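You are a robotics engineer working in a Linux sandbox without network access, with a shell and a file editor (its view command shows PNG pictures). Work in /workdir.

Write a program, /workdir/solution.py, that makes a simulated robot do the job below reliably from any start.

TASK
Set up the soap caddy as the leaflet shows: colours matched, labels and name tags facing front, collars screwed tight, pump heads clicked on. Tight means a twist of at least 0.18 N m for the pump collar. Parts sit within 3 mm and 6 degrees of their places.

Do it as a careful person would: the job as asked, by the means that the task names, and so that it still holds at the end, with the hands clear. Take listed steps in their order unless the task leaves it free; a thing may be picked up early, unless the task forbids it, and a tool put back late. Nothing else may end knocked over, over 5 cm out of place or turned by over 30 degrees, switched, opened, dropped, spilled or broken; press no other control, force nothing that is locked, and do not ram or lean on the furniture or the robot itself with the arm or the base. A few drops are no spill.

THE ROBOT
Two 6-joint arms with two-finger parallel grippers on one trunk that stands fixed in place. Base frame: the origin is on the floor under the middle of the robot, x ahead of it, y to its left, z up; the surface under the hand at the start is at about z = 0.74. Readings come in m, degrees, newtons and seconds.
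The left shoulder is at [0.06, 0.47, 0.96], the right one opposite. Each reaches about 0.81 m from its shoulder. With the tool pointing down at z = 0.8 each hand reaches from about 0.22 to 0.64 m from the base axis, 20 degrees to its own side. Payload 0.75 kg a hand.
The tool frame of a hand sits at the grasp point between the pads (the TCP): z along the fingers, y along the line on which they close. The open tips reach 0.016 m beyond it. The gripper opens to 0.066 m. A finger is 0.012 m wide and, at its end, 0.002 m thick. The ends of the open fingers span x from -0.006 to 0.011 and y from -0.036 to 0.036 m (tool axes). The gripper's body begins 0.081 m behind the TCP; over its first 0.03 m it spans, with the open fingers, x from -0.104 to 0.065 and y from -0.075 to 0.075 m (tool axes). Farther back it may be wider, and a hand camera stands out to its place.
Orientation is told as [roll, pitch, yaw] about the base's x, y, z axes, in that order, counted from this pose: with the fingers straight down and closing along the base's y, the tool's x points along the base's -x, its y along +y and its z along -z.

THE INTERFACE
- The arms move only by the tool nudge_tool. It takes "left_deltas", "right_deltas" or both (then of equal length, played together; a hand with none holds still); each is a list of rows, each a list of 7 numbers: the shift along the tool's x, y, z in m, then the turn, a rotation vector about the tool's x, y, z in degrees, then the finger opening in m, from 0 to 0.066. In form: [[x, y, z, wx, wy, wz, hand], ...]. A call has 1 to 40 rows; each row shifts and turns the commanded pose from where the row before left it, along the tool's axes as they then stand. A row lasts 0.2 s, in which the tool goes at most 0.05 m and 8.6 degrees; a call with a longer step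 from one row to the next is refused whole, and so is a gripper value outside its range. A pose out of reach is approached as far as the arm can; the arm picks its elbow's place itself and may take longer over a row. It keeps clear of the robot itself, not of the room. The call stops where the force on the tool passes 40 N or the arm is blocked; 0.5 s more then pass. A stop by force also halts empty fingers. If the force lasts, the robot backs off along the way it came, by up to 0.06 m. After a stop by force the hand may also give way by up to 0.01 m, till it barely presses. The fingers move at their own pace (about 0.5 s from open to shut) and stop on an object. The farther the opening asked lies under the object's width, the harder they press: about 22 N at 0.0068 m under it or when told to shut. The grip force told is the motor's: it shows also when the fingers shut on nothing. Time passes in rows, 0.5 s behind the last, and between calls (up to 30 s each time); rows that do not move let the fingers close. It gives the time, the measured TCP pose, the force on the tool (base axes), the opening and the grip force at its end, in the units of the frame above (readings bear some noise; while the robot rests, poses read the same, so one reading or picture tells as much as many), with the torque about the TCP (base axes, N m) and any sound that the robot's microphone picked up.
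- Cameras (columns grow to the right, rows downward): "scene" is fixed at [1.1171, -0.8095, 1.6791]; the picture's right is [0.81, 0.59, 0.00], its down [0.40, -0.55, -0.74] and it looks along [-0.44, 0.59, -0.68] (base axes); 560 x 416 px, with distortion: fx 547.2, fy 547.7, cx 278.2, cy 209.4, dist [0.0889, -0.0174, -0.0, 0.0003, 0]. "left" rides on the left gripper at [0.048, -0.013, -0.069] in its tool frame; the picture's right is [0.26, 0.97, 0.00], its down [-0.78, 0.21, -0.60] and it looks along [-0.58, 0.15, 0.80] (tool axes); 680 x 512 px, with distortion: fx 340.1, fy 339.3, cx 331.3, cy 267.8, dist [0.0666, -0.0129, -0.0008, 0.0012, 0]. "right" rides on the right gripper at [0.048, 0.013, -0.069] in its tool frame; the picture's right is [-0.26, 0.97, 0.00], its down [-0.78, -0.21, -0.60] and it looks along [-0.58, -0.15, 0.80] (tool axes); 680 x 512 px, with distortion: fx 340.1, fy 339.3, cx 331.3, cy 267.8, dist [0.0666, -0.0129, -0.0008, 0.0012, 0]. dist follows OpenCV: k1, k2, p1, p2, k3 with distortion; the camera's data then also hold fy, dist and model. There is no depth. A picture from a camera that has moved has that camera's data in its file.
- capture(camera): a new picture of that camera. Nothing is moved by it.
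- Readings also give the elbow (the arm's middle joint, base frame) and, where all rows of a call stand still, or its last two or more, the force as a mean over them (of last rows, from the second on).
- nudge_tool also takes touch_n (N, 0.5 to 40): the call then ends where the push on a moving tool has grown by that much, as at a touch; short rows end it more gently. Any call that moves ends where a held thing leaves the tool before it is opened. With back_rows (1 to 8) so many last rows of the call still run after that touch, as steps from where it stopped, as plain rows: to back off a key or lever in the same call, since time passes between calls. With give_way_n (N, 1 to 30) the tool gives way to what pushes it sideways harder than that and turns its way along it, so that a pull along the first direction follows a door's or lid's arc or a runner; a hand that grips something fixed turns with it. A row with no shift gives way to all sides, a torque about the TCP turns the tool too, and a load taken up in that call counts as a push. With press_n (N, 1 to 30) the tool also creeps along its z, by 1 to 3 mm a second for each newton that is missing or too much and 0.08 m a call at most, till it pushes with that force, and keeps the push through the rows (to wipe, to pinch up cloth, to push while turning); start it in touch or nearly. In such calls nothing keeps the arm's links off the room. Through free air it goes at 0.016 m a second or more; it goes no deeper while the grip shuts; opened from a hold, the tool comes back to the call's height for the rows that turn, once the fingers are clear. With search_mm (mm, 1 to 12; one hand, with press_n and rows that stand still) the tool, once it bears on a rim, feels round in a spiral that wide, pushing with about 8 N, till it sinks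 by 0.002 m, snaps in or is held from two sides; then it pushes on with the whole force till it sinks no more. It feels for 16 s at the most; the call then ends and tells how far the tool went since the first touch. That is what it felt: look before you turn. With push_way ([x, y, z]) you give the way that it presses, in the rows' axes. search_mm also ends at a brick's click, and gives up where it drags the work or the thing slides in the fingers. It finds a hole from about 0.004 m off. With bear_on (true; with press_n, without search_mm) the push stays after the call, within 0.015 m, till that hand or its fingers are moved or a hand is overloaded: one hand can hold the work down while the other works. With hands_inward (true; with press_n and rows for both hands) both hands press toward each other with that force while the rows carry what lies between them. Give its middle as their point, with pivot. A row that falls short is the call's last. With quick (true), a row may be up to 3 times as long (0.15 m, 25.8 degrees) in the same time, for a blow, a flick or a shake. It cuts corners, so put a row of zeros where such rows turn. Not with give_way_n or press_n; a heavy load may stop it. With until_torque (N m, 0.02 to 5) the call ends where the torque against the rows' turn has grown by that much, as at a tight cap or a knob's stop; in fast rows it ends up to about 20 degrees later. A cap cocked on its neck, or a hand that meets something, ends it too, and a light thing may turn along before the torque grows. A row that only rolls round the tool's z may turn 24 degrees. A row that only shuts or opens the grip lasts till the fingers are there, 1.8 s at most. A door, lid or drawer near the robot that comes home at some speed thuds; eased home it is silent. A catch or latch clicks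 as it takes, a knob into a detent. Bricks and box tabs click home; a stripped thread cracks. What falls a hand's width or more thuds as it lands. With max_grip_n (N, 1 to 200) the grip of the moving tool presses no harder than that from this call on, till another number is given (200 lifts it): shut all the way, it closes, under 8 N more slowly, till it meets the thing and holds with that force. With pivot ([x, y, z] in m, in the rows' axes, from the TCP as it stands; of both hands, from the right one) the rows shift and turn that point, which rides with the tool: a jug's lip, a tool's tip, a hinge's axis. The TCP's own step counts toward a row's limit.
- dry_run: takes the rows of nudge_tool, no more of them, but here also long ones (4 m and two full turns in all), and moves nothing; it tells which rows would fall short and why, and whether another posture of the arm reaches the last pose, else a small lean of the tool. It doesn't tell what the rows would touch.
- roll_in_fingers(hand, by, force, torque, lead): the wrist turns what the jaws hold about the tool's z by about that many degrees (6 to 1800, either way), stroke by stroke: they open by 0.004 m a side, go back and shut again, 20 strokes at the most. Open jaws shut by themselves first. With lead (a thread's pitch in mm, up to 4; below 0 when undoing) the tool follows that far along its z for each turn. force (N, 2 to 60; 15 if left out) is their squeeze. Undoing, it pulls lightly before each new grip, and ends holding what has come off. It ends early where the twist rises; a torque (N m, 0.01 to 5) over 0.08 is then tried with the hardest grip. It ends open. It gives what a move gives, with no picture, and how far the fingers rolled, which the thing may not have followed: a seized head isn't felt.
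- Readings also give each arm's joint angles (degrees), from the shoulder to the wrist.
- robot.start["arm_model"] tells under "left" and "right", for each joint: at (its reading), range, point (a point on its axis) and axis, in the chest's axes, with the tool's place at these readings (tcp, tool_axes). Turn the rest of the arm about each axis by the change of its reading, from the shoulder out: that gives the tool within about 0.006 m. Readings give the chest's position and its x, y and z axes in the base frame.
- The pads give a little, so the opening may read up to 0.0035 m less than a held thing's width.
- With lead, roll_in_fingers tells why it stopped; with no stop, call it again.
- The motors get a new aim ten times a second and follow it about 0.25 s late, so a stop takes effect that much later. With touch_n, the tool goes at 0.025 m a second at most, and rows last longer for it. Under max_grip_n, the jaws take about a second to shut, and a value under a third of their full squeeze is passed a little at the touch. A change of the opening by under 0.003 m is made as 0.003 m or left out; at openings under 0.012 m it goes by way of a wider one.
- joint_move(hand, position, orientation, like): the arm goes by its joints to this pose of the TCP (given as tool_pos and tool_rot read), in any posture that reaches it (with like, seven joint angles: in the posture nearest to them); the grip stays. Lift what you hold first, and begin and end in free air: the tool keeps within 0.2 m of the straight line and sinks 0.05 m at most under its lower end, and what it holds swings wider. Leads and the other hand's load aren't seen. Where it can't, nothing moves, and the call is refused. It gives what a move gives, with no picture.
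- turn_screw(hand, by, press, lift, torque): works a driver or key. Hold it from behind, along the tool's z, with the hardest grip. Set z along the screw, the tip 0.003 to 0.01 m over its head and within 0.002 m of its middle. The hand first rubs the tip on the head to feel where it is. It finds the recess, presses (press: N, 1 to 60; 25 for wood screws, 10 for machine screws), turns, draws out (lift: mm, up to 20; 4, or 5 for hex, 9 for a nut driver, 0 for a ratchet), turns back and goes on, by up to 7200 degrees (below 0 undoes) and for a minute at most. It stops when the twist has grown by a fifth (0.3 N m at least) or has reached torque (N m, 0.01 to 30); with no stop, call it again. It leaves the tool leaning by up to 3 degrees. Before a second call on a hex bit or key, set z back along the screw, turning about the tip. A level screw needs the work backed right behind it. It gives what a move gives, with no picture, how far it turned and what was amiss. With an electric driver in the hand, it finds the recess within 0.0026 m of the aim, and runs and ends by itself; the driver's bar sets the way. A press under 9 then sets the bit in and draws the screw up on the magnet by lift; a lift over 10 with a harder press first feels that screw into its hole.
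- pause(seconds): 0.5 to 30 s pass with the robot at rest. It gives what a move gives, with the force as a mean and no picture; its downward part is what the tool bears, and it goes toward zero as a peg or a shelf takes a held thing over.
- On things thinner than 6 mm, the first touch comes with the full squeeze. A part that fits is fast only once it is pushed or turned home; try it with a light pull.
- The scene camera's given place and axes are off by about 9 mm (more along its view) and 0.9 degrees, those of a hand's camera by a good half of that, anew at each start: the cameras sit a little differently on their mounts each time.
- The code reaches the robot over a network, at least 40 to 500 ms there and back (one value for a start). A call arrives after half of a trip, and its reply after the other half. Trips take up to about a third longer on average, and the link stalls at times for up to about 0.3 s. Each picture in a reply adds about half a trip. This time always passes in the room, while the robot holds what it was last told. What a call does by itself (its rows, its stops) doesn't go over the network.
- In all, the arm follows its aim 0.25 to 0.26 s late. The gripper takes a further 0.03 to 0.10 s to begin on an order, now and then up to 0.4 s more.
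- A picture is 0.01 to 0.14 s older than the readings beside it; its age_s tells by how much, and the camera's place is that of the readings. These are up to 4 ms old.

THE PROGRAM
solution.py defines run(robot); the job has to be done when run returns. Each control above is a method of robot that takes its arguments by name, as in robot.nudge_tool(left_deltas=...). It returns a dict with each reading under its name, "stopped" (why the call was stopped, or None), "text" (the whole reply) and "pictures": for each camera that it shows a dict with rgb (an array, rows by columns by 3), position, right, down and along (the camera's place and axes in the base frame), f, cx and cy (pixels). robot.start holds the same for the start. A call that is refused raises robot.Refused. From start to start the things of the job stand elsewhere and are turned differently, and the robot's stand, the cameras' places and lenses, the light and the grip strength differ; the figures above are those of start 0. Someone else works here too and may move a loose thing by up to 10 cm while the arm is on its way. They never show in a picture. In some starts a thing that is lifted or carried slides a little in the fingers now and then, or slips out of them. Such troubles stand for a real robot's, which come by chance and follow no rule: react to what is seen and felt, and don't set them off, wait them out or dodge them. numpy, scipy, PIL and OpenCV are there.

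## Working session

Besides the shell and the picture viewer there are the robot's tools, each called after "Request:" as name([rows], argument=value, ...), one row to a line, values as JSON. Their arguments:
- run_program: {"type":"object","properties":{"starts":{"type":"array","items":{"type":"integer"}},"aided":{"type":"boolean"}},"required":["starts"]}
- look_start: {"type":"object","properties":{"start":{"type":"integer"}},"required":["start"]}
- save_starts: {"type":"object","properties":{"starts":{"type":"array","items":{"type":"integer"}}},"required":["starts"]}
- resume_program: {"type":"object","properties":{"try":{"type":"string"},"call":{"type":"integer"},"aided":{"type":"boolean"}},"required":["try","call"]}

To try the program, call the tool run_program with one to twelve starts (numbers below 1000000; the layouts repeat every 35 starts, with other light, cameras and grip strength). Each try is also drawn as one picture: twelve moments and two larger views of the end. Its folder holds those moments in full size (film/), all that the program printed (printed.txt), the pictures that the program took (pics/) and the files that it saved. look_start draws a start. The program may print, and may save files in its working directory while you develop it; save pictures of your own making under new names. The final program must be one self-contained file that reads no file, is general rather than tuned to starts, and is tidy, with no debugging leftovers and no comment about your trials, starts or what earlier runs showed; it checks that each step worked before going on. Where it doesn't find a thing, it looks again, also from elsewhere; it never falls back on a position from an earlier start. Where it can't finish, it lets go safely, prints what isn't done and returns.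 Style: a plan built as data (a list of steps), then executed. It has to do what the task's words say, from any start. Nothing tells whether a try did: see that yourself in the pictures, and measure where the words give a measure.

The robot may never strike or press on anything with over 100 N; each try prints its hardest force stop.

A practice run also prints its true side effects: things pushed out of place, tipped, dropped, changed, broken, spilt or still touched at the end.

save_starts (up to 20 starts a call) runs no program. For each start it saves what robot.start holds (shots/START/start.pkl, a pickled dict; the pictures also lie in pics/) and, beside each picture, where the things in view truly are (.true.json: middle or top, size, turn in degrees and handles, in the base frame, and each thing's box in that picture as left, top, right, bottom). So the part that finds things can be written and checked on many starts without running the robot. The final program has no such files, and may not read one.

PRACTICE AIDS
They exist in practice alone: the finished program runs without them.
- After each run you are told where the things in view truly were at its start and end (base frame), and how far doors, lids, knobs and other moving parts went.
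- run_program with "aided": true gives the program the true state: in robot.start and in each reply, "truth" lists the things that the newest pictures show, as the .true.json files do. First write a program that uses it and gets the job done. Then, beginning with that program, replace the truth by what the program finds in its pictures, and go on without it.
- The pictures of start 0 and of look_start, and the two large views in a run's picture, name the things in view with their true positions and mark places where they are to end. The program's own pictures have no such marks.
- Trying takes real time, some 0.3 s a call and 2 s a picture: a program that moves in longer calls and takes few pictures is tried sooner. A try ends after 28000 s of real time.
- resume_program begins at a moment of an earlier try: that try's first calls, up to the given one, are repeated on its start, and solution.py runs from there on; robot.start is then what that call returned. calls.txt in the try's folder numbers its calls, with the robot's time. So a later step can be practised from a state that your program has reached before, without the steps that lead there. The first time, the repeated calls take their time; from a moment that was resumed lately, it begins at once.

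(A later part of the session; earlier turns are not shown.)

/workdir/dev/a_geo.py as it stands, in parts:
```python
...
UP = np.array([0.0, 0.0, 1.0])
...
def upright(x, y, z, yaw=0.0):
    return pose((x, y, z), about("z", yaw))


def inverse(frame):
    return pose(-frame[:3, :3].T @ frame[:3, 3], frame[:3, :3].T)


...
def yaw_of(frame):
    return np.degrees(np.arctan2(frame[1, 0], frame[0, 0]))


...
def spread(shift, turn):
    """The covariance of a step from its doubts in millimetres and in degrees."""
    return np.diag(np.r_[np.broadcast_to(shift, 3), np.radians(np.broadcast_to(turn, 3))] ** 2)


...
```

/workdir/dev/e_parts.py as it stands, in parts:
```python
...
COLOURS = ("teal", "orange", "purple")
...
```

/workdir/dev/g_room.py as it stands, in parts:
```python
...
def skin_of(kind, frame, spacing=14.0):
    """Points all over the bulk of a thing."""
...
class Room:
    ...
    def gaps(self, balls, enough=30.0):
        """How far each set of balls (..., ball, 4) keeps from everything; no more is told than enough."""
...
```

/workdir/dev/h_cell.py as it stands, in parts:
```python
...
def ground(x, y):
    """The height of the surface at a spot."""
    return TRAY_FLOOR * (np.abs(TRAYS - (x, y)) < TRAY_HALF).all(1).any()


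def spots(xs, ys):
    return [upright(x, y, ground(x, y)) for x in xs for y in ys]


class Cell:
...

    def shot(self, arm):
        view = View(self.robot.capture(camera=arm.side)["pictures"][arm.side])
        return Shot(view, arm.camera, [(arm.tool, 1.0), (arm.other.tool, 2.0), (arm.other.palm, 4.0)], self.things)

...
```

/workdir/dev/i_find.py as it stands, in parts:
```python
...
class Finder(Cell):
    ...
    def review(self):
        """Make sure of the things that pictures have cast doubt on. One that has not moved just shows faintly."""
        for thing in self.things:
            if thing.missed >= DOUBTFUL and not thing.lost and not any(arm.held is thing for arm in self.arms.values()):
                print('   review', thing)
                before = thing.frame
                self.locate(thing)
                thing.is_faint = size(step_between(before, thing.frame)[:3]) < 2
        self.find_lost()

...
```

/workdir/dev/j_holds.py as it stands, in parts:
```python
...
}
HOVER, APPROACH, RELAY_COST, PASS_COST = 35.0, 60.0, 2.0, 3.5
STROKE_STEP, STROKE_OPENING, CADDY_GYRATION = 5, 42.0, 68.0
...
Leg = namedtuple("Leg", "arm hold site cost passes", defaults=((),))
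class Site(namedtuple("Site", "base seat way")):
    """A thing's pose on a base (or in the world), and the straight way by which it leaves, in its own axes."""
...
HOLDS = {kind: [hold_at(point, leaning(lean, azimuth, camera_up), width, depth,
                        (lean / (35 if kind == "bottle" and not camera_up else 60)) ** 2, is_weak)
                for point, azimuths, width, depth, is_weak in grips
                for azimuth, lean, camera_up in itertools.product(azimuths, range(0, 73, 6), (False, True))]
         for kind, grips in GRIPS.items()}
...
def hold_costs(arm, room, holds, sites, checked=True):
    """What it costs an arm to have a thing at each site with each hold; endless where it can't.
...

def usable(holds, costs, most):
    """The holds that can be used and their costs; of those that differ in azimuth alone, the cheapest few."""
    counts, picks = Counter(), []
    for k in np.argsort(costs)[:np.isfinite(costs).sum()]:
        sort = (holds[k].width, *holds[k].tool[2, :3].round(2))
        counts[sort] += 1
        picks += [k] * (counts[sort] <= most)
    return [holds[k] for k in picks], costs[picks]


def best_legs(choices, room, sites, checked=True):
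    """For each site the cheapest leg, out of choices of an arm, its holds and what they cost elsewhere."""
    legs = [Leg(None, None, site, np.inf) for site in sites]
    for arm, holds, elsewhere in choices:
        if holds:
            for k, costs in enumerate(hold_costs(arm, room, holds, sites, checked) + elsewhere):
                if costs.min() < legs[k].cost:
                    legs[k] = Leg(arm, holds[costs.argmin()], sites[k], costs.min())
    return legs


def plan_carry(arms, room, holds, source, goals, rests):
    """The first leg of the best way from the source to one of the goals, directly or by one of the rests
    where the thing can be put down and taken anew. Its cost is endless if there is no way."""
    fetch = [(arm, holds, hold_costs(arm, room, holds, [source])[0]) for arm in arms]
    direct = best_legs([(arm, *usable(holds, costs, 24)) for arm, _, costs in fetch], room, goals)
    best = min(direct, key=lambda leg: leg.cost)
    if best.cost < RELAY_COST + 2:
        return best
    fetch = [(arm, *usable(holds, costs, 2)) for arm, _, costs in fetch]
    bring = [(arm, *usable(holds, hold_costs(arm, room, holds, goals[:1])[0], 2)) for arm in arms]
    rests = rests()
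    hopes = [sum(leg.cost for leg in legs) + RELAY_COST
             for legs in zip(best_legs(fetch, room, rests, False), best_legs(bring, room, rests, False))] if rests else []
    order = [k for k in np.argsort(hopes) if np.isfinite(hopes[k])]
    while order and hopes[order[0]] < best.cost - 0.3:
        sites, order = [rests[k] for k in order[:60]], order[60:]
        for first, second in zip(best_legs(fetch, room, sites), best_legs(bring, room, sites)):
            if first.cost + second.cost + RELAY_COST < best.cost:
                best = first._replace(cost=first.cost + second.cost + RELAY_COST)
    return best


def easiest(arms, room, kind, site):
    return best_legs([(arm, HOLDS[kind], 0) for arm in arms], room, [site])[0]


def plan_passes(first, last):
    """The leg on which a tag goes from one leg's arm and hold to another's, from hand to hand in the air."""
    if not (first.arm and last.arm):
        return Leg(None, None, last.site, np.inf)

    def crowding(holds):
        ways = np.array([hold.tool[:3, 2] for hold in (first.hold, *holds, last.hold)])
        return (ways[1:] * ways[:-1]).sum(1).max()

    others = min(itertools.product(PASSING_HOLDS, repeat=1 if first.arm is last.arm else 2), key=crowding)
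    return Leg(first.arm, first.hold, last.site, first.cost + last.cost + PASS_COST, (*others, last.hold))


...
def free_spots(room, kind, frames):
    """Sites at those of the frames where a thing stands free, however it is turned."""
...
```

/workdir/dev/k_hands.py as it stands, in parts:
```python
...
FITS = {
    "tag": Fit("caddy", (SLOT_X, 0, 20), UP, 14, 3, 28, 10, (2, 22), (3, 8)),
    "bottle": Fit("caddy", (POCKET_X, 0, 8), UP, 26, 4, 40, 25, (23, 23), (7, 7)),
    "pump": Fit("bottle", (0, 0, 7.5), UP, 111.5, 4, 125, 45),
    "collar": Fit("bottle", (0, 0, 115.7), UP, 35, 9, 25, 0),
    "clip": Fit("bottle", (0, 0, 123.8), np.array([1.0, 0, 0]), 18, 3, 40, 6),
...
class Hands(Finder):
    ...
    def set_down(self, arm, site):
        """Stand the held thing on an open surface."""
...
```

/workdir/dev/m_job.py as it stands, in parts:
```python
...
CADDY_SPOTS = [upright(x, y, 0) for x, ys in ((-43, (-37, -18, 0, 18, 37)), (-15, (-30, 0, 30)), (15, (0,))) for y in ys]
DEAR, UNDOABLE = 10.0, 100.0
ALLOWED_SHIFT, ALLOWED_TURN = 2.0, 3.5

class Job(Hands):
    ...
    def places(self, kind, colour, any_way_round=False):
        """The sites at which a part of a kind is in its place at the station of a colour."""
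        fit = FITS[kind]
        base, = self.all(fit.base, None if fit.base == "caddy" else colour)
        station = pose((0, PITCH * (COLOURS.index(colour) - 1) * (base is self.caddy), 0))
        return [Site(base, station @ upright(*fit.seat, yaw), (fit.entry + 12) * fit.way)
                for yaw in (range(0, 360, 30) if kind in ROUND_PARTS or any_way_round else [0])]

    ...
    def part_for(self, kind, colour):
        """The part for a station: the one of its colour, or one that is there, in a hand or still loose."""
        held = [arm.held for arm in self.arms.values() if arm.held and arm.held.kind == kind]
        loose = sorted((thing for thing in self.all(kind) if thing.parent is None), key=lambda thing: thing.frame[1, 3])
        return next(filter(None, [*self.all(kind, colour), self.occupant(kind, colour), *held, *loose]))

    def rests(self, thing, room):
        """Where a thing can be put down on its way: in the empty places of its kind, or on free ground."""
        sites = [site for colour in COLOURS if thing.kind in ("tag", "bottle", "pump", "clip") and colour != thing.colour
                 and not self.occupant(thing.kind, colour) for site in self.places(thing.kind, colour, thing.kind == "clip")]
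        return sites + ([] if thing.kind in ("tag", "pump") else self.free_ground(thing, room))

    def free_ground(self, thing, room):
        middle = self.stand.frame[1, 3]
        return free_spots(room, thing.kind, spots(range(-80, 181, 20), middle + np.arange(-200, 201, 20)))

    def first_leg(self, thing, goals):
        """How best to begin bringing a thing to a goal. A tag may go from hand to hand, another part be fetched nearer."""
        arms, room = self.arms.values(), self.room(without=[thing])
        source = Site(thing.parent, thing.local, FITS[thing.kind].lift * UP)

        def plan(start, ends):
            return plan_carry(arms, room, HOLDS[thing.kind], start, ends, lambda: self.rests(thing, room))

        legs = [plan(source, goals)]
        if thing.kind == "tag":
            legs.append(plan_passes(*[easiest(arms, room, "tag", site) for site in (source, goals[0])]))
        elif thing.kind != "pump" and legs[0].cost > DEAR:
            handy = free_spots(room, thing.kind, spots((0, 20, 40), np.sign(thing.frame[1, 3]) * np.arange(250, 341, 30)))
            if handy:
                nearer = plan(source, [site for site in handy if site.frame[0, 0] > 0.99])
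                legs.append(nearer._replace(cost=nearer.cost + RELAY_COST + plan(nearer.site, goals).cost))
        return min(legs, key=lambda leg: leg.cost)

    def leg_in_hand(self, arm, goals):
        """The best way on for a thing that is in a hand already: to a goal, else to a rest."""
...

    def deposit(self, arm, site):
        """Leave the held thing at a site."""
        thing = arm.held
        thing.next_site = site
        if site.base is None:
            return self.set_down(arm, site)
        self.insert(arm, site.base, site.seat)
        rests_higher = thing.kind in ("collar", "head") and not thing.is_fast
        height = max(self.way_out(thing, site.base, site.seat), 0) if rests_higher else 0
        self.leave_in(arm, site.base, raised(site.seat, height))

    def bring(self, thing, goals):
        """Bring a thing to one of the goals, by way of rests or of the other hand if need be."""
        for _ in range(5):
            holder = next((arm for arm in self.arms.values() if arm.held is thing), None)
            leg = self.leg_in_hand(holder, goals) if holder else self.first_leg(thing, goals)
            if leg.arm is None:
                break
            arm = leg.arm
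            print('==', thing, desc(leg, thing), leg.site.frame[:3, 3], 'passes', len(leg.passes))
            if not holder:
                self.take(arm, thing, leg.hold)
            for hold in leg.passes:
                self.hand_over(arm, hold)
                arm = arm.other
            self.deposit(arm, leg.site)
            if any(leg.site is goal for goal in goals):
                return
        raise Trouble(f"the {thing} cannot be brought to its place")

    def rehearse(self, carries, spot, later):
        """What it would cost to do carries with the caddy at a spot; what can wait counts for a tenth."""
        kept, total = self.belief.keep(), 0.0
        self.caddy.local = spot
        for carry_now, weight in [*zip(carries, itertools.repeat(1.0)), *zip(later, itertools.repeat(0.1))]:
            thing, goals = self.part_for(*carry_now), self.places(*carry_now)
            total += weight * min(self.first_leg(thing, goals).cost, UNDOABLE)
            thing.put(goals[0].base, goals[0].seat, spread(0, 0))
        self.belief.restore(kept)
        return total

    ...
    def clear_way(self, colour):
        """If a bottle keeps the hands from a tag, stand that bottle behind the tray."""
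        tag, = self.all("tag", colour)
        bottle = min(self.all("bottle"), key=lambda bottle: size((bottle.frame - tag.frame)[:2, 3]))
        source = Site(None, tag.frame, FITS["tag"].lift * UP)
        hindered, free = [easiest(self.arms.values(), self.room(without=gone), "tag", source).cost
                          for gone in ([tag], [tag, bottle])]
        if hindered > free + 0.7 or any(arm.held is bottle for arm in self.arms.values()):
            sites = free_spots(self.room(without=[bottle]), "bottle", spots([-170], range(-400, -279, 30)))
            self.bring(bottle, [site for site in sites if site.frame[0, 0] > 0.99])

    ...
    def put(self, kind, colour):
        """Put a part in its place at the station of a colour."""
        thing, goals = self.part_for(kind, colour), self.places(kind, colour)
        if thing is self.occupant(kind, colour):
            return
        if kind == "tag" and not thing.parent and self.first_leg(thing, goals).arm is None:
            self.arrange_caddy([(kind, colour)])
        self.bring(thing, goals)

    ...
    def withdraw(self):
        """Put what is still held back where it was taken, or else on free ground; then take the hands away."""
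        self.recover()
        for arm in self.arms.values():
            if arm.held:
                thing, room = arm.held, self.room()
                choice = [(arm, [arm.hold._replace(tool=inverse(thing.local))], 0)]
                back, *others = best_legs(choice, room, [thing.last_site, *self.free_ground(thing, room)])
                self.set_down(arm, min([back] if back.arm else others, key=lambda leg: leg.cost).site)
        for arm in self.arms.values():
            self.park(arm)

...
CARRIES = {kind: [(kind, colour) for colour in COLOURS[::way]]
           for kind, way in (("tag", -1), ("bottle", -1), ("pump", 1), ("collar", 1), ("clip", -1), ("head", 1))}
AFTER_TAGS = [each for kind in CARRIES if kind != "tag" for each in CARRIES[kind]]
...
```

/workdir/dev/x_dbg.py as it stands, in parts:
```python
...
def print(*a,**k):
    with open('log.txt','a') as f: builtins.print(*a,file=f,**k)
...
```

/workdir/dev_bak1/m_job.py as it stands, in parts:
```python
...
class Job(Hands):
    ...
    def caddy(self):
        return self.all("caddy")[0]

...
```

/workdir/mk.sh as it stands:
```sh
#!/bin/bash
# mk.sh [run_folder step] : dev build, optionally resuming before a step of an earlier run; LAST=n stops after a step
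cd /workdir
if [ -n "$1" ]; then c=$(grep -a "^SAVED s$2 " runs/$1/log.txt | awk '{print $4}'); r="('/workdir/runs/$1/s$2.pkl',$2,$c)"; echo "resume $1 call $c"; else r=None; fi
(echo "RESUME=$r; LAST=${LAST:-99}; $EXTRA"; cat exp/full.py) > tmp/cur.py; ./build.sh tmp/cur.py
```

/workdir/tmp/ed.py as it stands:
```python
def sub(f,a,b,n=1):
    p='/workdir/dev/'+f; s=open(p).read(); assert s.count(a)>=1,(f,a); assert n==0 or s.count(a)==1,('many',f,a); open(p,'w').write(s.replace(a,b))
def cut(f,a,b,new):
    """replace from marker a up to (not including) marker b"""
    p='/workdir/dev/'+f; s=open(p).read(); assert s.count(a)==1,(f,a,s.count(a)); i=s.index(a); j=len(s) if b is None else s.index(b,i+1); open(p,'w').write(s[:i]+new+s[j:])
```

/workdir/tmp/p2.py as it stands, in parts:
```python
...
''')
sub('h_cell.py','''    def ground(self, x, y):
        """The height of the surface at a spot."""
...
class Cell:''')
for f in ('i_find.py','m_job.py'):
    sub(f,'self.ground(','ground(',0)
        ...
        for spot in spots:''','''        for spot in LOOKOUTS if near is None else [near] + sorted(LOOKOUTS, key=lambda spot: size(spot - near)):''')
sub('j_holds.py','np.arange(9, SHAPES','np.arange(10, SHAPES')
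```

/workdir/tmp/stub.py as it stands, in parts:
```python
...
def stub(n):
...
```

```bash
cd /workdir; cat dev/x_dbg.py; cat dev/d_kin.py
```

```text
import pickle, time, os, sys, traceback
np.set_printoptions(precision=2,suppress=True,linewidth=220)
D=np.degrees
import builtins
def print(*a,**k):
    with open('log.txt','a') as f: builtins.print(*a,file=f,**k)
def say(*a): print('FAILED',*a); builtins.print(*a)
def mm(x): return np.r_[x[:3],D(x[3:])]
NPIC=[0]; LOOKS=[]
def overlay(shot,things,name,k=1):
    im=shot.view.rgb.copy()
    for t in things:
        if getattr(t,'lost',False) or not shot.may_show(t): continue
        for p in shot.outline(t,spacing=5.).pixels: cv2.circle(im,tuple((p*8).astype(int)),5,(255,0,0) if getattr(t,'colour',0)!='orange' else (0,0,255),-1,cv2.LINE_AA,3)
    NPIC[0]+=1; cv2.putText(im,f'{NPIC[0]} {name}',(5,20),0,.6,(255,255,0),2)
    cv2.imwrite(f'o{NPIC[0]:03d}.jpg',im[...,::-1],[1,92])
_note=Arm.note; LOG=[]
_aim_at=Arm.aim_at
def aim_at(self,aim): self._abs=aim.copy(); _aim_at(self,aim)
Arm.aim_at=aim_at
def save_log(): pickle.dump(LOG,open('log.pkl','wb'))
def note(self,reply):
    _note(self,reply); LOG.append((self.side,self.joints,np.array(reply[self.side+'_ft_force']),np.array(reply[self.side+'_moment']),getattr(self,'_abs',None),self.ways.copy(),str(self.held),reply['time'])); self._abs=None
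    extra=[l for l in reply['text'].split('\n') if not l.startswith(('left_','right_','time','chest','right joints','left joints','stops so far'))]
    if extra: print('      !',reply['time'],extra)
Arm.note=note
def state(a): s=a.side; r=a.reply; return f"t={r['time']} F={np.array(r[s+'_ft_force'])} M={np.array(r[s+'_moment'])} w={a.width:.1f}/{r[s+'_finger_force']}"
def kit_of(truth):
    b=np.mean([t['centre'] for t in truth if t['name']=='square pump bottle'],0)*1000; p=np.mean([t['centre'] for t in truth if t['name']=='dip tube pump'],0)*1000
    d=p-b; yaw=np.arctan2(d[1],d[0])-np.arctan2(580,-22); R=spin([0,0,yaw]); o=b+R@[40,290,0]; o[2]=740
    return pose(o,R)
def dbg_survey(cell,shots):
    for sh in shots: overlay(sh,cell.things,'survey')
_look=Cell.look
def look(cell,arm,name=None,things=None):
    name=name or sys._getframe(1).f_code.co_name
    t=time.process_time(); before=arm.frame; m=_look(cell,arm,things)
    print('   look',NPIC[0]+1,name,'tool',mm(step_between(before,arm.frame)),arm.side[0],' '.join(f'{k}:{v:.2f}' for k,v in m.items() if v<.5 or k in(arm.held,arm.other.held) or k.kind=='caddy' or (name=='survey' and k.kind in('tray','rack','leaflet'))),f'{time.process_time()-t:.1f}s')
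    overlay(cell.last_shot,cell.things,name); back=inverse(arm.camera.frame)
    LOOKS.append(dict(n=NPIC[0],call=cell.robot.r_calls(),side=arm.side,width=arm.width,tool=back@arm.frame,cam=arm.camera.frame,things=[(t.kind,t.colour,back@t.frame,m.get(t),t is arm.held) for t in cell.things])); pickle.dump(LOOKS[-1],open('looks.pkl','ab')); return m
Cell.look=lambda cell,arm,things=None: look(cell,arm,sys._getframe(1).f_code.co_name,things)
def save_state(cell,name):
    r=cell.robot; cell.robot=None; cell.last_shot=None
    for a in cell.arms.values(): a.robot=None; a.reply={k:v for k,v in a.reply.items() if k!='pictures'}
    import copy
    pickle.dump(dump(cell),open(name+'.pkl','wb')); cell.robot=r
    for a in cell.arms.values(): a.robot=r
    print('SAVED',name,'call',r.calls)
def dump(cell):
    import io
    class P(pickle.Pickler):
        def persistent_id(self,o):
            if isinstance(o,type) and globals().get(o.__name__) is o and o.__module__==Cell.__module__: return ('class',o.__name__)
            if isinstance(o,Shape):
                for k,v in SHAPES.items():
                    if v is o: return ('shape',k)
    f=io.BytesIO(); P(f).dump(cell); return f.getvalue()
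def load_state(path,robot):
    import io
    class U(pickle.Unpickler):
        def persistent_load(self,p): return globals()[p[1]] if p[0]=='class' else SHAPES[p[1]]
    cell=U(io.BytesIO(pickle.load(open(path,'rb')))).load(); cell.robot=robot
    for a in cell.arms.values(): a.robot=robot; a.other=cell.arms['left' if a.side=='right' else 'right']
    return cell
class Counted:
    def __init__(s,r): s.r=r; s.calls=0; s.start=r.start; s.Refused=r.Refused
    def r_calls(s): return s.calls
    def __getattr__(s,n):
        f=getattr(s.r,n)
        def g(**k):
            r=f(**k); s.calls+=1
            if r.get('truth') and 'pictures' in r and r['pictures']: s.truth=r['truth']
            return r
        return g
def sweep(cell,arm,T): cell.travel(arm,arm.solve(T)[0])
def rel(a,b,T=np.eye(4)): return mm(step_between(T,inverse(b.frame)@a.frame))
def see(cell,a,P,d,rise,az=None,name='see',**k):
    q=cell.viewpoint(a,np.array(P,float),d,rise,[] if az is None else [about('z',az)[:,1]],**k); cell.travel(a,q); return look(cell,a,name)
def calib(cell):
    for a,g in((cell.arms['right'],-1),(cell.arms['left'],1)):
        a.relax()
        see(cell,a,(50,g*290,10),330,70,spare=140); see(cell,a,(60,g*260,10),260,55,90,spare=140); see(cell,a,(30,g*40,30),260,55); see(cell,a,(20,g*290,30),260,60,0,spare=140)

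def desc(leg,t):
    z=-(t.frame@leg.hold.tool)[:3,2]; return f"{leg.arm.side} lean {D(np.arccos(min(z[2],1))):.0f} az {D(np.arctan2(z[1],z[0]))%360:.0f} {'up' if leg.hold.tool[2,0]>0 else 'down'} w{leg.hold.width} cost {leg.cost:.2f}"
def inhand(a): return rel(a.held,a.tool,inverse(a.hold.tool))
NAME=dict(tag='name tag',bottle='square pump bottle',pump='dip tube pump',collar='pump collar',head='press-on pump head',clip='lock clip')
MID=dict(tag=(0,0,18),bottle=(0,0,59.5),pump=(0,0,71.5),collar=(0,0,8),head=(13.3,0,10.5),clip=(6.7,0,6))
def err(cell,t):
    c=[(carry(inverse(cell.K),1000*np.array(u['centre']))-carry(t.frame,MID[t.kind]),u) for u in getattr(cell.robot,'truth',[]) if u['name']==NAME[t.kind]]
    if not c: return 'no truth'
    e,u=min(c,key=lambda x:size(x[0])); return f"truth-belief {e}"
def dbg_shot(cell,arm,shot,name,*a):
    overlay(shot,cell.things,name); print('   look',NPIC[0],name,*a)
def dbg_held(cell,arm,shots,*a):
    for sh in shots: overlay(sh,cell.things,'held')
    print('   look',NPIC[0],'held'+'2'*(len(shots)-1),*a)
def put_in(cell,t,c):
    leg=cell.fetch(t,cell.places(t.kind,c)); cell.deposit(leg.arm,leg.site)
def tr(cell,*ts):
    out=[]
    for t in ts:
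        c=[carry(inverse(cell.K),1000*np.array(u['centre'])) for u in cell.robot.truth if u['name']==NAME[t.kind]]
        out.append(f"{t.kind} {min(c,key=lambda x:size(x-carry(t.frame,MID[t.kind]))).round(1) if c else None}")
    return ' '.join(out)
def yaws(cell,arm):
    if not YAWS or not cell.robot.start.get('truth') or not any(t.parent for t in cell.all('clip')): return ''
    old=cell.robot.truth; cell.robot.capture(camera='scene'); out=[]; T=cell.robot.truth; cell.robot.truth=old
    P=[(carry(inverse(cell.K),1000*np.array(u['centre'])),u) for u in T]; B=[(p,u) for p,u in P if u['name']==NAME['bottle']]
    for p,u in sorted(P,key=lambda x:(x[1]['name'],x[0][1])):
        if u['name'] in (NAME['clip'],NAME['head']) and p[2]>70 and B:
            q,v=min(B,key=lambda b:abs(b[0][1]-p[1])); k='clip' if 'clip' in u['name'] else 'head'; a=u['yaw']-90-yaw_of(cell.K)
            d=p-about('z',a)@MID[k]-q; out.append(f"{k[0]}({d[0]:.0f},{d[1]:.0f},{u['yaw']-v['yaw']:.0f}d)")
    return 'TRUE '+' '.join(out)
YAWS=False


# ---------------------------------------------------------------------- the arms' geometry

SIGN = {"right": 1, "left": -1}
UPPER_ARM, FOREARM, HAND = 305.94, 300.0, 199.7
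ELBOW_BEND = np.radians(78.69)
JOINT_AXIS = (2, 1, 1, 0, 1, 0)
LIMITS = np.radians([[-110, -104, 2, -175, 0, -175], [110, 70, 150, 175, 126, 175]])
LONGEST_SPAN = 600.0
TOOL_DOWN = np.diag([-1.0, 1.0, -1.0])
TOOL_IN_LINK = pose((HAND, 0, 0), about("y", 90))


def chain(joints):
    """The frames of the six links and of the tool, from the shoulder, for one set of angles or many."""
    angles = np.moveaxis(joints + np.array([0, -ELBOW_BEND, ELBOW_BEND - np.pi / 2, 0, 0, 0]), -1, 0)
    frames = [np.eye(4)]
    for angle, axis, length in zip(angles, JOINT_AXIS, (0, 0, UPPER_ARM, FOREARM, 0, 0)):
        link = np.tile(pose((length, 0, 0)), np.shape(angle) + (1, 1))
        a, b = (axis + 1) % 3, (axis + 2) % 3
        link[..., a, a] = link[..., b, b] = np.cos(angle)
        link[..., b, a], link[..., a, b] = np.sin(angle), -np.sin(angle)
        frames.append(frames[-1] @ link)
    return frames[1:] + [frames[-1] @ TOOL_IN_LINK]


def jacobian(frames):
    """How the joints shift the tool (rows 0-2) and turn it (rows 3-5)."""
    axes = np.array([frame[:3, axis] for frame, axis in zip(frames, JOINT_AXIS)])
    return np.c_[np.cross(axes, frames[6][:3, 3] - np.array([frame[:3, 3] for frame in frames[:6]])), axes].T


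def joints_for(tools):
    """The joint angles for tool poses (from the shoulder), and the distances to the wrist that they ask for."""
    wrist = tools[..., :3, 3] - HAND * tools[..., :3, 2]
    span = np.linalg.norm(wrist, axis=-1)
    reach = np.clip(span, 100, UPPER_ARM + FOREARM - 1e-3)
    waist, slope = np.arctan2(wrist[..., 1], wrist[..., 0]), np.arcsin(wrist[..., 2] / span)
    upper = slope + np.arccos((UPPER_ARM ** 2 + reach ** 2 - FOREARM ** 2) / (2 * UPPER_ARM * reach))
    lower = slope - np.arccos((FOREARM ** 2 + reach ** 2 - UPPER_ARM ** 2) / (2 * FOREARM * reach))
    along = np.stack([np.cos(waist) * np.cos(lower), np.sin(waist) * np.cos(lower), np.sin(lower)], -1)
    across = np.stack([-np.sin(waist), np.cos(waist), 0 * waist], -1)
    hand = np.stack([along, across, np.cross(along, across)], -2) @ tools[..., :3, :3] @ TOOL_IN_LINK[:3, :3].T
    shoulder = ELBOW_BEND - upper
    return np.stack([waist, shoulder, np.pi / 2 - shoulder - lower, np.arctan2(hand[..., 1, 0], -hand[..., 2, 0]),
                     np.arccos(np.clip(hand[..., 0, 0], -1, 1)), np.arctan2(hand[..., 0, 1], hand[..., 0, 2])],
                    -1), span


def strain(joints, span):
    """A cost that grows toward the joints' limits and the stretched arm, and is endless too near them."""
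    room = np.degrees(np.minimum(joints - LIMITS[0], LIMITS[1] - joints)) / [8, 2.5, 5, 7, 10, 7]
    cost = (np.maximum(3 - room, 0) ** 2).sum(-1) / 4 + np.maximum(span - 565, 0) ** 2 / 1200
    return np.where((room.min(-1) > 1) & (span < LONGEST_SPAN), cost, np.inf)


def leaning(tilt, azimuth, camera_up):
    """Tool axes with the wrist tilted away from the vertical, toward an azimuth (degrees)."""
    return about("z", azimuth - 180) @ about("y", -tilt) @ TOOL_DOWN @ about("z", 180 if camera_up else 0)


def shoulder_of(side):
    return pose((60, -470 * SIGN[side], 960))


def read_tool(side, reply):
    turn = Rotation.from_euler("xyz", reply[side + "_tool_rot"], degrees=True).as_matrix()
    return pose(1000 * np.array(reply[side + "_tool_pos"]), turn @ TOOL_DOWN)


def read_joints(side, reply):
    """Joint angles from a reply, sharpened by its finer reading of the tool's pose."""
    sign = SIGN[side]
    joints = np.radians(np.array(reply[side + "_joint angles"])[[0, 1, 3, 4, 5, 6]] * [sign, 1, 1, sign, 1, sign])
    frames = chain(joints)
    miss = step_between(frames[6], inverse(shoulder_of(side)) @ read_tool(side, reply))
    weight = np.repeat([0.012, 1.0], 3)
    rows = np.vstack([jacobian(frames) * weight[:, None], np.eye(6)])
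    return joints + np.linalg.lstsq(rows, np.r_[miss * weight, np.zeros(6)], rcond=None)[0]


class Linkage(Body):
    """An arm's end in its shoulder's frame. What is estimated are the errors of the joints' readings:
    a constant, a sine and a cosine of the angle, and a slack that changes as the joint moves."""

    SLACK = np.radians([0.03, 0.04, 0.06, 0.2, 0.25, 0.1])

    def __init__(self, belief, shoulder, joints):
        sigmas = np.r_[np.radians([1, 1, 1, 2.5, 2.5, 2.5] + [0.3] * 12), self.SLACK]
        self.joints, self.errors, self.belief, self.parent = joints, np.zeros(24), belief, shoulder
        self.update()
        belief.add(self, np.diag(sigmas ** 2))

    @staticmethod
    def terms(joints):
        return np.stack([np.ones_like(joints), np.sin(joints), np.cos(joints), np.ones_like(joints)], -2)

    def true_joints(self, joints):
        return joints + (self.terms(joints) * self.errors.reshape(4, 6)).sum(-2)

    def update(self):
        self.frames = chain(self.true_joints(self.joints))
        self.local = self.frames[6]

    def correct(self, step):
        self.errors = self.errors + step
        self.update()

    def own_rows(self):
        return (jacobian(self.frames)[:, None] * self.terms(self.joints)).reshape(6, 24)

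    def moved_to(self, joints):
        memory = np.exp(-np.degrees(np.abs(joints - self.joints)) / 3 - 0.01)
        span = slice(self.span.stop - 6, self.span.stop)
        rows = np.zeros((6, len(self.belief.doubt)))
        rows[:, span] = np.diag(memory)
        self.belief.rewrite(span, rows, np.diag((1 - memory ** 2) * self.SLACK ** 2))
        self.joints, self.errors = joints, self.errors * np.r_[np.ones(18), memory]
        self.update()


# ---------------------------------------------------------------------- the gripper and its camera

OPEN = 66.0
FINGERTIP = np.array([3.5, 0.0, 15.8])
BLADE = ((-60, 7.1, 33.6, -27.8, 24.1), (15.8, 0, 2.3, -1.4, 8.36))
KNUCKLE = ((-66, 7.9, 31, 0, 26), (-46, 5.8, 27, 0, 26), (-38, 5, 25, 0, 22.5), (-32, 4.4, 22, 0, 17))
PALM = Shape([box(-26, 20, -76, 76, -100, -66), box(-120, -20, -25, 25, -140, -92), box(20, 70, -25, 25, -110, -66),
              box(-32, 32, -32, 32, -240, -100)])


def fingers(opening, pieces=(BLADE, KNUCKLE)):
    """Both fingers in the tool's frame. A piece lists sections: z, inner and outer y, low and high x."""
    return Shape([[[(x, way * (opening / 2 + y), z)
                    for x, y in [(high, outer), (0.8 * low, outer), (low, inner), (high, inner)][::way]]
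                   for z, inner, outer, low, high in piece] for piece in pieces for way in (1, -1)])


def hand_balls(opening):
    """Balls that cover a hand and the room that it needs: x, y, z in the tool's frame, and the radius."""
    balls = [(x, y, -85, 16) for x in (-11, 4) for y in range(-60, 61, 20)]
    balls += [(55, 10, -79, 15), (55, -10, -79, 15), (35, 0, -100, 20), (-45, 0, -120, 22), (-70, 0, -125, 22),
              (-98, 0, -115, 28), (-5, 0, -112, 32), (0, 0, -145, 30), (0, 0, -175, 30)]
    for z in (14.5, 9, 3, -5, -15, -28, -43, -58):
        inner, outer, low, high = [np.interp(z, *np.array(BLADE)[:, [0, k]].T) for k in (1, 2, 3, 4)]
        radius = (outer - inner) / 2
        balls += [(x, way * (opening + inner + outer) / 2, z, radius) for way in (1, -1)
                  for x in np.linspace(low + 0.6 * radius, high - 0.6 * radius, 3)]
    balls = np.array(balls)
    balls[:, 3] += 1.0 + 0.04 * (FINGERTIP[2] - balls[:, 2])
    return balls


def fit_mount(view, stated, opening):
    """Where a hand's camera truly sits in the tool's frame, from the open fingers that it sees."""
    belief = Belief()
    blades = Body(belief, None, np.eye(4), spread(0, 0), fingers(opening, [BLADE]), -BRIGHT)
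    knuckles = Body(belief, None, np.eye(4), spread(0, 0), fingers(opening, [KNUCKLE]))
    camera = Body(belief, None, stated, spread(4, 0.35))
    shot = Shot(view, camera, [(knuckles, 3.0)])
    outline = shot.outline(blades, spacing=9.0)
    shifts = np.stack(np.meshgrid(*[np.arange(-12.0, 13)] * 3), -1).reshape(-1, 3)
    score = outline.scores(view.project(outline.seen - shifts[:, None]), 3.0) * (1 - 6e-4 * (shifts ** 2).sum(1))
    start = np.zeros(len(belief.doubt))
    start[camera.span][:3] = stated[:3, :3] @ shifts[score.argmax()]
    adjust(belief, shot, [blades], (8, 6, 4, 3, 2, 1.5, 1), start)
    return camera.frame, shot.outline(blades).match()
```

```bash
cd /workdir/tmp; cat > e1.py <<'EOF'
from ed import *
cut('j_holds.py','def usable(','def best_legs(','''def thinned(choices, most):
    """Of an arm's holds that can be used and differ in azimuth alone, keep the cheapest few."""
    kept = []
    for arm, holds, costs in choices:
        counts, picks = Counter(), []
        for k in np.argsort(costs)[:np.isfinite(costs).sum()]:
            sort = (holds[k].width, *holds[k].tool[2, :3].round(2))
            counts[sort] += 1
            picks += [k] * (counts[sort] <= most)
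        kept.append((arm, [holds[k] for k in picks], costs[picks]))
    return kept


def cheapest(legs):
    return min(legs, key=lambda leg: leg.cost)


''')
cut('j_holds.py','def plan_carry(','def easiest(','''def choices_at(arms, room, kind, site):
    return [(arm, HOLDS[kind], hold_costs(arm, room, HOLDS[kind], [site])[0]) for arm in arms]


def plan_carry(arms, room, kind, fetch, goals, rests, relays):
    """The first leg of the best way to one of the goals, given the choices for fetching the thing. The way may
    lead by one or two of the rests, where the thing is put down and taken anew. If there is none, the cost is endless."""
    best = cheapest(best_legs(thinned(fetch, 24), room, goals))
    if best.cost < RELAY_COST + 2 or not rests():
        return best
    fetch, bring = thinned(fetch, 2), thinned(choices_at(arms, room, kind, goals[0]), 2)
    hopes = [first.cost + second.cost + RELAY_COST
             for first, second in zip(best_legs(fetch, room, rests(), False), best_legs(bring, room, rests(), False))]
    order = [k for k in np.argsort(hopes) if np.isfinite(hopes[k])]
    while order and hopes[order[0]] < best.cost - 0.3:
        sites, order = [rests()[k] for k in order[:60]], order[60:]
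        for first, second in zip(best_legs(fetch, room, sites), best_legs(bring, room, sites)):
            best = cheapest([best, first._replace(cost=first.cost + second.cost + RELAY_COST)])
    if best.cost < DEAR or relays < 2:
        return best
    by_bearing = {(leg.arm, leg.site.base, round(yaw_of(leg.site.frame) / 30)): leg
                  for leg in sorted(best_legs(fetch, room, rests()), key=lambda leg: -leg.cost) if leg.cost < best.cost}
    firsts = list(by_bearing.values())
    if not firsts:
        return best
    costs = {arm: hold_costs(arm, room, HOLDS[kind], [leg.site for leg in firsts])
             + [[leg.cost + RELAY_COST] for leg in firsts] for arm in arms}
    second = plan_carry(arms, room, kind, [(arm, HOLDS[kind], costs[arm].min(0)) for arm in arms], goals, rests, 1)
    if second.cost < best.cost:
        first = firsts[costs[second.arm][:, [hold is second.hold for hold in HOLDS[kind]]].argmin()]
        return first._replace(cost=second.cost)
    return best


''')
sub('j_holds.py','HOVER, APPROACH, RELAY_COST, PASS_COST = 35.0, 60.0, 2.0, 3.5','HOVER, APPROACH = 35.0, 60.0\nRELAY_COST, PASS_COST, DEAR = 2.0, 3.5, 10.0')
sub('m_job.py','DEAR, UNDOABLE = 10.0, 100.0\nALLOWED_SHIFT, ALLOWED_TURN = 2.0, 3.5','UNDOABLE, ALLOWED_SHIFT, ALLOWED_TURN = 100.0, 2.0, 3.5')
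cut('m_job.py','    def free_ground(','    def deposit(','''    def free_ground(self, thing, room):
        return free_spots(room, thing.kind, spots(range(-80, 181, 35), range(-385, 386, 35)))

    def holder_of(self, thing):
        return next((arm for arm in self.arms.values() if arm.held is thing), None)

    def next_leg(self, thing, goals, relays=2):
        """How best to go on bringing a thing to a goal, from where it stands or is held. A tag may go from hand to hand."""
        arms, room, holder = self.arms.values(), self.room(without=[thing]), self.holder_of(thing)
        if holder:
            fetch = [(holder, [holder.hold._replace(tool=inverse(thing.local))], np.zeros(1))]
        else:
            fetch = choices_at(arms, room, thing.kind, Site(thing.parent, thing.local, FITS[thing.kind].lift * UP))
        leg = plan_carry(arms, room, thing.kind, fetch, goals, functools.cache(lambda: self.rests(thing, room)), relays)
        if thing.kind != "tag":
            return leg
        first = cheapest(Leg(arm, holds[costs.argmin()], None, costs.min()) for arm, holds, costs in fetch)
        return cheapest([leg, plan_passes(first, easiest(arms, room, "tag", goals[0]))])

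''')
sub('m_job.py','''            holder = next((arm for arm in self.arms.values() if arm.held is thing), None)
            leg = self.leg_in_hand(holder, goals) if holder else self.first_leg(thing, goals)
''','''            leg = self.next_leg(thing, goals)
''')
sub('m_job.py','if not holder:\n                self.take','if arm.held is not thing:\n                self.take')
sub('m_job.py','min(self.first_leg(thing, goals).cost, UNDOABLE)','min(self.next_leg(thing, goals, relays=1).cost, UNDOABLE)')
sub('m_job.py','self.first_leg(thing, goals).arm','self.next_leg(thing, goals).arm')
sub('m_job.py','any(arm.held is bottle for arm in self.arms.values())','self.holder_of(bottle)')
sub('m_job.py','''    def holder_of(self, thing):
        return next((arm for arm in self.arms.values() if arm.held is thing), None)

''','')
sub('h_cell.py','''    def shot(self, arm):''','''    def holder_of(self, thing):
        return next((arm for arm in self.arms.values() if arm.held is thing), None)

    def shot(self, arm):''')
sub('i_find.py','not any(arm.held is thing for arm in self.arms.values())','not self.holder_of(thing)')
sub('m_job.py','self.set_down(arm, min([back] if back.arm else others, key=lambda leg: leg.cost).site)','self.set_down(arm, (back if back.arm else cheapest(others)).site)')
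sub('j_holds.py','if not (first.arm and last.arm):','if not np.isfinite(first.cost + last.cost):')
EOF
python3 e1.py; head -30 ../dev/a_geo.py; cat stub.py; python3 --version; sed -i 's/first_leg/next_leg/g' r3.py r4.py r5.py dry7.py
```

```text
"""Sets up the soap caddy with two arms.

Lengths are in millimetres. The world's frame lies on the table between the two trays, with x toward
the caddy's front. Every picture is matched against models of the parts and of the fingers, and one
Kalman filter keeps the poses of the parts and the calibration of the arms.
"""
import itertools
from collections import Counter, namedtuple

import cv2
import numpy as np
from scipy.linalg import block_diag
from scipy.spatial.distance import cdist
from scipy.spatial.transform import Rotation

# ---------------------------------------------------------------------- poses

UP = np.array([0.0, 0.0, 1.0])


def spin(vector):
    return cv2.Rodrigues(np.asarray(vector, float))[0]


def spin_of(matrix):
    return Rotation.from_matrix(matrix).as_rotvec()


def about(axis, degrees):
    return spin(np.eye(3)["xyz".index(axis)] * np.radians(degrees))
from lib import *
def desc(leg,t):
    if leg.arm is None: return 'NONE'
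    z=-(t.frame@leg.hold.tool)[:3,2]; return f"{leg.arm.side[0]}{D(np.arccos(min(z[2],1))):.0f}{'u' if leg.hold.tool[2,0]>0 else 'd'}:{leg.cost:.1f}"
class Stub:
    def __init__(s,n): s.start=pickle.load(open(f'/workdir/shots/{n}/start.pkl','rb'))
def stub(n):
    tr=json.load(open(f'/workdir/shots/{n}/pics/000_scene.true.json'))['things']
    b=np.mean([t['centre'] for t in tr if t['name']=='square pump bottle'],0)*1000; p=np.mean([t['centre'] for t in tr if t['name']=='dip tube pump'],0)*1000
    d=p-b; yaw=np.arctan2(d[1],d[0])-np.arctan2(580,-22); o=b+spin([0,0,yaw])@[40,290,0]; o[2]=740; K=pose(o,spin([0,0,yaw]))
    cell=Job(Stub(n),K); cell.K=K
    def put(t,T): t.put(None,T,spread(0,0)); t.lost=False
    put(cell.all('caddy')[0],upright(30,0,0))
    for i,(k,yw,hy) in enumerate(zip((-1,0,1),(4,8,-6),(15,-10,0))):
        for kind,x,cols,a in(('bottle',-40,('purple','teal','orange'),yw),('tag',55,('orange','purple','teal'),0),('clip',130.3,('teal','orange','purple'),0)):
            put(cell.all(kind,cols[i])[0],upright(x,-290+k*85,4,a))
        put(cell.all('holder')[i],upright(55,-290+k*85,4)); put(cell.all('collar')[i],upright(35,290+k*85,4)); put(cell.all('head')[i],upright(115,290+k*85,4,hy))
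    for kind,name,mid in(('collar','pump collar',0),('head','press-on pump head',13.3)):
        for t,u in zip(cell.all(kind),[u for u in tr if u['name']==name]):
            c=carry(inverse(K),1000*np.array(u['centre'])); a=u['yaw']-90-D(yaw); near=min(cell.all(kind),key=lambda t:size(t.frame[:2,3]-c[:2])); put(near,upright(c[0],c[1],4,a)@pose((-mid,0,0)))
    cell.belief.doubt*=1e-4
    return cell
def mm(x): return np.r_[x[:3],np.degrees(x[3:])]
Python 3.13.15
```

```bash
cd /workdir; sed -i 's/^import itertools$/import functools\nimport itertools/' dev/a_geo.py; cat tmp/lib.py; ./mk.sh; cd tmp; python3 r3.py
```

```text
import sys,pickle,json,time,glob
sys.path.insert(0,'/workdir/tmp')
from mont import mont,load
for f in sorted(glob.glob('/workdir/dev/[a-w]_*.py')): exec(compile(open(f).read(),f,'exec'))
np.set_printoptions(precision=3,suppress=True,linewidth=200)
D=np.degrees
def draw(view,outs,k=1,col=(255,0,0),im=None):
    if im is None: im=cv2.resize(view.rgb,None,fx=k,fy=k,interpolation=cv2.INTER_CUBIC)
    for o in outs:
        for p in o.pixels: cv2.circle(im,tuple(((p+.5)*k*8-4).astype(int)),7,col,-1,cv2.LINE_AA,3)
    return im
def mm(x): return np.r_[x[:3],D(x[3:])]
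# 100
purple clip [ 131. -206.    4.] 0 parent None stand [-519. -152. -741.] 0.5 caddy [-43. -15.] 1.5
   src right kin 22 4.2 free 5 4.6 r48d:4.6
   src left kin 0 inf free 0 inf 
   goal right kin 0 inf free 0 inf 
   goal left kin 36 0.0 free 21 0.0 
  leg 13.828745362729672 ('r48d:13.8', array([ -10., -245.,    4.])) 0.8
# 104
purple clip [ 131. -206.    4.] 0 parent None stand [-570.  -35. -742.] -0.3 caddy [-41. -37.] 1.0
   src right kin 25 1.6 free 8 1.6 r54d:1.6
   src left kin 0 inf free 0 inf 
   goal right kin 0 inf free 0 inf 
   goal left kin 20 0.2 free 5 0.3 
  leg 11.229471602304978 ('r54d:11.2', array([ -45., -280.,    4.])) 0.6
# 43
purple clip [ 131. -206.    4.] 0 parent None stand [-565.  -35. -740.] -0.4 caddy [-41.  -0.] 0.7
   src right kin 33 1.3 free 11 1.3 r54d:1.3
   src left kin 0 inf free 0 inf 
   goal right kin 0 inf free 0 inf 
   goal left kin 23 0.1 free 8 0.1 
  leg 9.083773546157275 ('r48d:9.1', array([-51., -72., 132.])) 0.8
# 103
purple clip [ 130. -206.    4.] 0 parent None stand [-567.  -35. -741.] -0.1 caddy [-42.   4.] 0.6
   src right kin 35 1.2 free 12 1.2 r54d:1.2
   src left kin 0 inf free 0 inf 
   goal right kin 0 inf free 0 inf 
   goal left kin 22 0.1 free 7 0.2 
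  leg 10.5917793358405 ('r48d:10.6', array([-52., -68., 132.])) 0.8
# 92
orange clip [ 130. -291.    4.] 0 parent None stand [-518. -144. -742.] 0.7 caddy [-42. -33.] 1.1
   src right kin 51 0.4 free 29 0.4 r36u:0.4
   src left kin 0 inf free 0 inf 
   goal right kin 0 inf free 0 inf 
   goal left kin 28 0.0 free 13 0.0 
  leg 4.762449859870043 ('r36d:4.8', array([ -52., -105.,  132.])) 0.2
```

```bash
cd /workdir/tmp; cat > e2.py <<'EOF'
from ed import *
sub('m_job.py','def next_leg(self, thing, goals, relays=2):','def next_leg(self, thing, goals):')
sub('m_job.py','self.rests(thing, room)), relays)','self.rests(thing, room)))')
sub('m_job.py','self.next_leg(thing, goals, relays=1)','self.next_leg(thing, goals)')
sub('j_holds.py','fetch, goals, rests, relays):','fetch, goals, rests, relays=2):')
EOF
python3 e2.py
cat > mc.py <<'EOF'
from stub import *
rng=np.random.default_rng(int(sys.argv[2]))
for n in map(int,sys.argv[1].split(',')):
    cell=stub(n); t0=time.time()
    def bring(b,goals):
        leg=cell.next_leg(b,goals); b.local=leg.site.frame
    cell.bring=bring
    for c in COLOURS: cell.clear_way(c)
    res={}
    for carries,later in((CARRIES['tag'],AFTER_TAGS),(AFTER_TAGS,())):
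        costs=[cell.rehearse(carries,s,later) for s in CADDY_SPOTS]; cell.caddy.local=CADDY_SPOTS[np.argmin(costs)]
        for kind,c in carries:
            th,goals=cell.part_for(kind,c),cell.places(kind,c); home=th.local.copy(); base=cell.next_leg(th,goals).cost
            res.setdefault(kind,[[],[]])[0].append(round(base,1))
            if kind not in('pump','tag'):
                room=cell.room(without=[th]); k=0
                while k<4:
                    a=rng.uniform(0,2*np.pi); p=home[:2,3]+rng.uniform(50,100)*np.array([np.cos(a),np.sin(a)])
                    T=upright(*p,ground(*p),yaw_of(home)+rng.uniform(-70,70)); sk=skin_of(kind,T,5.); sk=sk[sk[:,2]>T[2,3]+3]
                    if room.gaps(np.c_[sk,np.full(len(sk),2.)][None])[0]<0: continue
                    k+=1; th.local=T; cost=cell.next_leg(th,goals).cost
                    res[kind][1].append(round(cost,0) if np.isfinite(cost) else ('INF',*p.round().tolist(),round(yaw_of(T))))
            th.put(goals[0].base,goals[0].seat.copy(),spread(0,0))
    print(n,cell.K[:2,3].round(),cell.caddy.local[:2,3],round(time.time()-t0),'s')
    for k,v in res.items(): print('   ',k,*[[float(x) if not isinstance(x,tuple) else x for x in w] for w in v],flush=True)
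EOF
(python3 mc.py 33,22,17,0 1 > mc1.txt &  python3 mc.py 8,30,12,5 2 > mc2.txt; wait); cat mc1.txt mc2.txt
```

```text
33 [570.  35.] [-43. -37.] 48 s
    tag [4.1, 4.3, 4.4] []
    bottle [1.3, 0.6, 0.2] [3.0, 1.0, 1.0, 2.0, 1.0, 1.0, 1.0, 1.0, 0.0, 0.0, 0.0, 0.0]
    pump [1.8, 0.9, 0.5] []
    collar [3.9, 0.6, 0.3] [4.0, ('INF', -24.0, 128.0, -21), ('INF', -36.0, 205.0, 11), 1.0, 1.0, 1.0, 1.0, 1.0, ('INF', -38.0, 365.0, 6), 0.0, 0.0, 0.0]
    clip [14.4, 3.4, 0.5] [13.0, ('INF', 150.0, -140.0, 6), ('INF', 154.0, -135.0, -16), 19.0, 12.0, 12.0, 4.0, 4.0, 0.0, ('INF', 169.0, -304.0, -65), 1.0, 2.0]
    head [1.8, 0.6, 0.3] [4.0, 5.0, 4.0, 6.0, 1.0, 1.0, 1.0, 1.0, 1.0, 1.0, 2.0, 0.0]
22 [522. 140.] [-43. -37.] 62 s
    tag [3.7, 3.6, 4.6] []
    bottle [3.4, 1.2, 0.5] [3.0, 3.0, 3.0, 3.0, 1.0, 1.0, 1.0, 2.0, 1.0, 1.0, 1.0, 1.0]
    pump [0.5, 0.2, 0.1] []
    collar [0.2, 0.0, 0.0] [0.0, 2.0, 0.0, 0.0, 0.0, 0.0, 1.0, ('INF', -51.0, 329.0, 47), 0.0, ('INF', -23.0, 402.0, 21), 0.0, ('INF', -23.0, 401.0, -22)]
    clip [13.0, 4.4, 2.3] [('INF', 228.0, -209.0, -58), ('INF', 96.0, -126.0, -65), ('INF', 94.0, -126.0, -18), ('INF', 114.0, -262.0, 46), ('INF', 151.0, -353.0, -22), ('INF', 163.0, -200.0, 66), 11.0, 4.0, 10.0, ('INF', 218.0, -398.0, -5), 3.0, 3.0]
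    head [0.2, 0.0, 0.0] [1.0, 0.0, 0.0, 0.0, 0.0, 0.0, 0.0, 0.0, 0.0, 0.0, 0.0, 0.0]
17 [516. -77.] [-43.  37.] 39 s
    tag [3.7, 0.3, 0.0] []
    bottle [0.4, 0.1, 0.0] [0.0, 0.0, 1.0, 0.0, 0.0, 0.0, 0.0, 0.0, 0.0, 0.0, 0.0, 0.0]
    pump [1.7, 0.9, 0.4] []
    collar [1.6, 0.5, 0.2] [1.0, ('INF', -59.0, 231.0, -48), 2.0, ('INF', -26.0, 200.0, -37), 1.0, 1.0, 1.0, 1.0, 0.0, 0.0, 0.0, 0.0]
    clip [1.9, 0.3, 0.1] [2.0, ('INF', 93.0, -138.0, -5), 13.0, 9.0, 0.0, 0.0, 9.0, 0.0, 11.0, 0.0, 0.0, 1.0]
    head [2.2, 0.5, 0.2] [4.0, 1.0, 4.0, 3.0, 1.0, 1.0, 1.0, 1.0, 2.0, 0.0, 0.0, 0.0]
0 [520. -15.] [-43.  18.] 24 s
    tag [3.3, 0.3, 0.0] []
    bottle [0.8, 0.3, 0.0] [1.0, 2.0, 1.0, 1.0, 0.0, 0.0, 0.0, 0.0, 0.0, 0.0, 0.0, 0.0]
    pump [1.1, 0.6, 0.3] []
    collar [0.8, 0.3, 0.1] [1.0, ('INF', -56.0, 236.0, -63), ('INF', 21.0, 125.0, -36), 1.0, 0.0, 0.0, 0.0, 1.0, 0.0, 1.0, 0.0, 0.0]
    clip [3.6, 1.0, 0.2] [('INF', 144.0, -261.0, -46), ('INF', 185.0, -127.0, 57), 4.0, 12.0, 11.0, 1.0, 9.0, 9.0, 0.0, 0.0, ('INF', 82.0, -398.0, 58), 0.0]
    head [1.1, 0.3, 0.1] [('INF', 129.0, 273.0, 14), 1.0, 5.0, 1.0, 1.0, 0.0, 0.0, 1.0, 0.0, 0.0, 0.0, 0.0]
8 [569.  39.] [-43. -37.] 50 s
    tag [4.1, 4.3, 4.5] []
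    bottle [1.4, 0.6, 0.2] [2.0, 1.0, 2.0, 1.0, 1.0, 1.0, 1.0, 1.0, 0.0, 0.0, 0.0, 0.0]
    pump [1.7, 0.9, 0.5] []
    collar [1.5, 0.5, 0.2] [4.0, 3.0, 1.0, 3.0, 1.0, 1.0, 1.0, 1.0, 0.0, 0.0, 0.0, 0.0]
    clip [10.7, 4.4, 0.5] [15.0, 16.0, ('INF', 167.0, -126.0, -45), 17.0, 14.0, 13.0, 14.0, 13.0, 1.0, 1.0, 1.0, 4.0]
    head [1.7, 0.5, 0.2] [('INF', 100.0, 134.0, -16), ('INF', 90.0, 137.0, -12), ('INF', 115.0, 111.0, 73), 3.0, 1.0, 3.0, 1.0, 1.0, 1.0, 1.0, 1.0, 2.0]
30 [517. 146.] [-43. -37.] 66 s
    tag [3.6, 3.5, 4.4] []
    bottle [3.2, 1.4, 0.5] [3.0, 3.0, 3.0, 3.0, 1.0, 1.0, 1.0, 1.0, 1.0, 1.0, 1.0, 1.0]
    pump [0.4, 0.2, 0.1] []
    collar [0.2, 0.0, 0.0] [0.0, 0.0, 0.0, 0.0, 0.0, 0.0, 1.0, 0.0, 0.0, 0.0, 0.0, 0.0]
    clip [12.5, 3.9, 2.8] [('INF', 105.0, -135.0, 40), 11.0, 3.0, ('INF', 181.0, -123.0, 48), 12.0, 11.0, 4.0, 11.0, 3.0, 7.0, 11.0, 11.0]
    head [0.2, 0.0, 0.0] [0.0, 0.0, 0.0, 1.0, 0.0, 0.0, 0.0, 0.0, 0.0, 0.0, 0.0, 0.0]
12 [515. -56.] [-43.  37.] 37 s
    tag [3.3, 0.2, 0.0] []
    bottle [0.6, 0.2, 0.0] [1.0, 1.0, 1.0, 1.0, 0.0, 0.0, 0.0, 0.0, 0.0, 0.0, 0.0, 0.0]
    pump [1.5, 0.7, 0.4] []
    collar [1.0, 0.4, 0.1] [1.0, 1.0, ('INF', -18.0, 181.0, -40), 1.0, ('INF', -59.0, 286.0, -1), 0.0, 0.0, 0.0, 0.0, 0.0, 0.0, 0.0]
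    clip [3.6, 0.6, 0.1] [('INF', 87.0, -137.0, -23), 5.0, 4.0, 13.0, 9.0, 2.0, 3.0, 1.0, 0.0, 1.0, 0.0, 0.0]
    head [1.2, 0.4, 0.1] [3.0, 2.0, 4.0, 3.0, 1.0, 3.0, 0.0, 1.0, 0.0, 0.0, 1.0, 0.0]
5 [470. -60.] [-43.  37.] 20 s
    tag [0.5, 0.0, 0.0] []
    bottle [0.3, 0.0, 0.0] [0.0, 0.0, 0.0, 0.0, 0.0, 0.0, 0.0, 0.0, 0.0, 0.0, 0.0, 0.0]
    pump [1.1, 0.6, 0.2] []
    collar [0.7, 0.2, 0.0] [1.0, 1.0, 1.0, 1.0, 0.0, 0.0, 0.0, 1.0, 0.0, 0.0, 0.0, 0.0]
    clip [1.5, 0.2, 0.0] [2.0, 1.0, 10.0, 1.0, 0.0, 0.0, ('INF', 45.0, -335.0, -2), 0.0, 0.0, 0.0, 0.0, 2.0]
    head [1.1, 0.3, 0.0] [1.0, 3.0, 3.0, 1.0, 2.0, 0.0, 0.0, 0.0, 0.0, 0.0, 0.0, 0.0]
```

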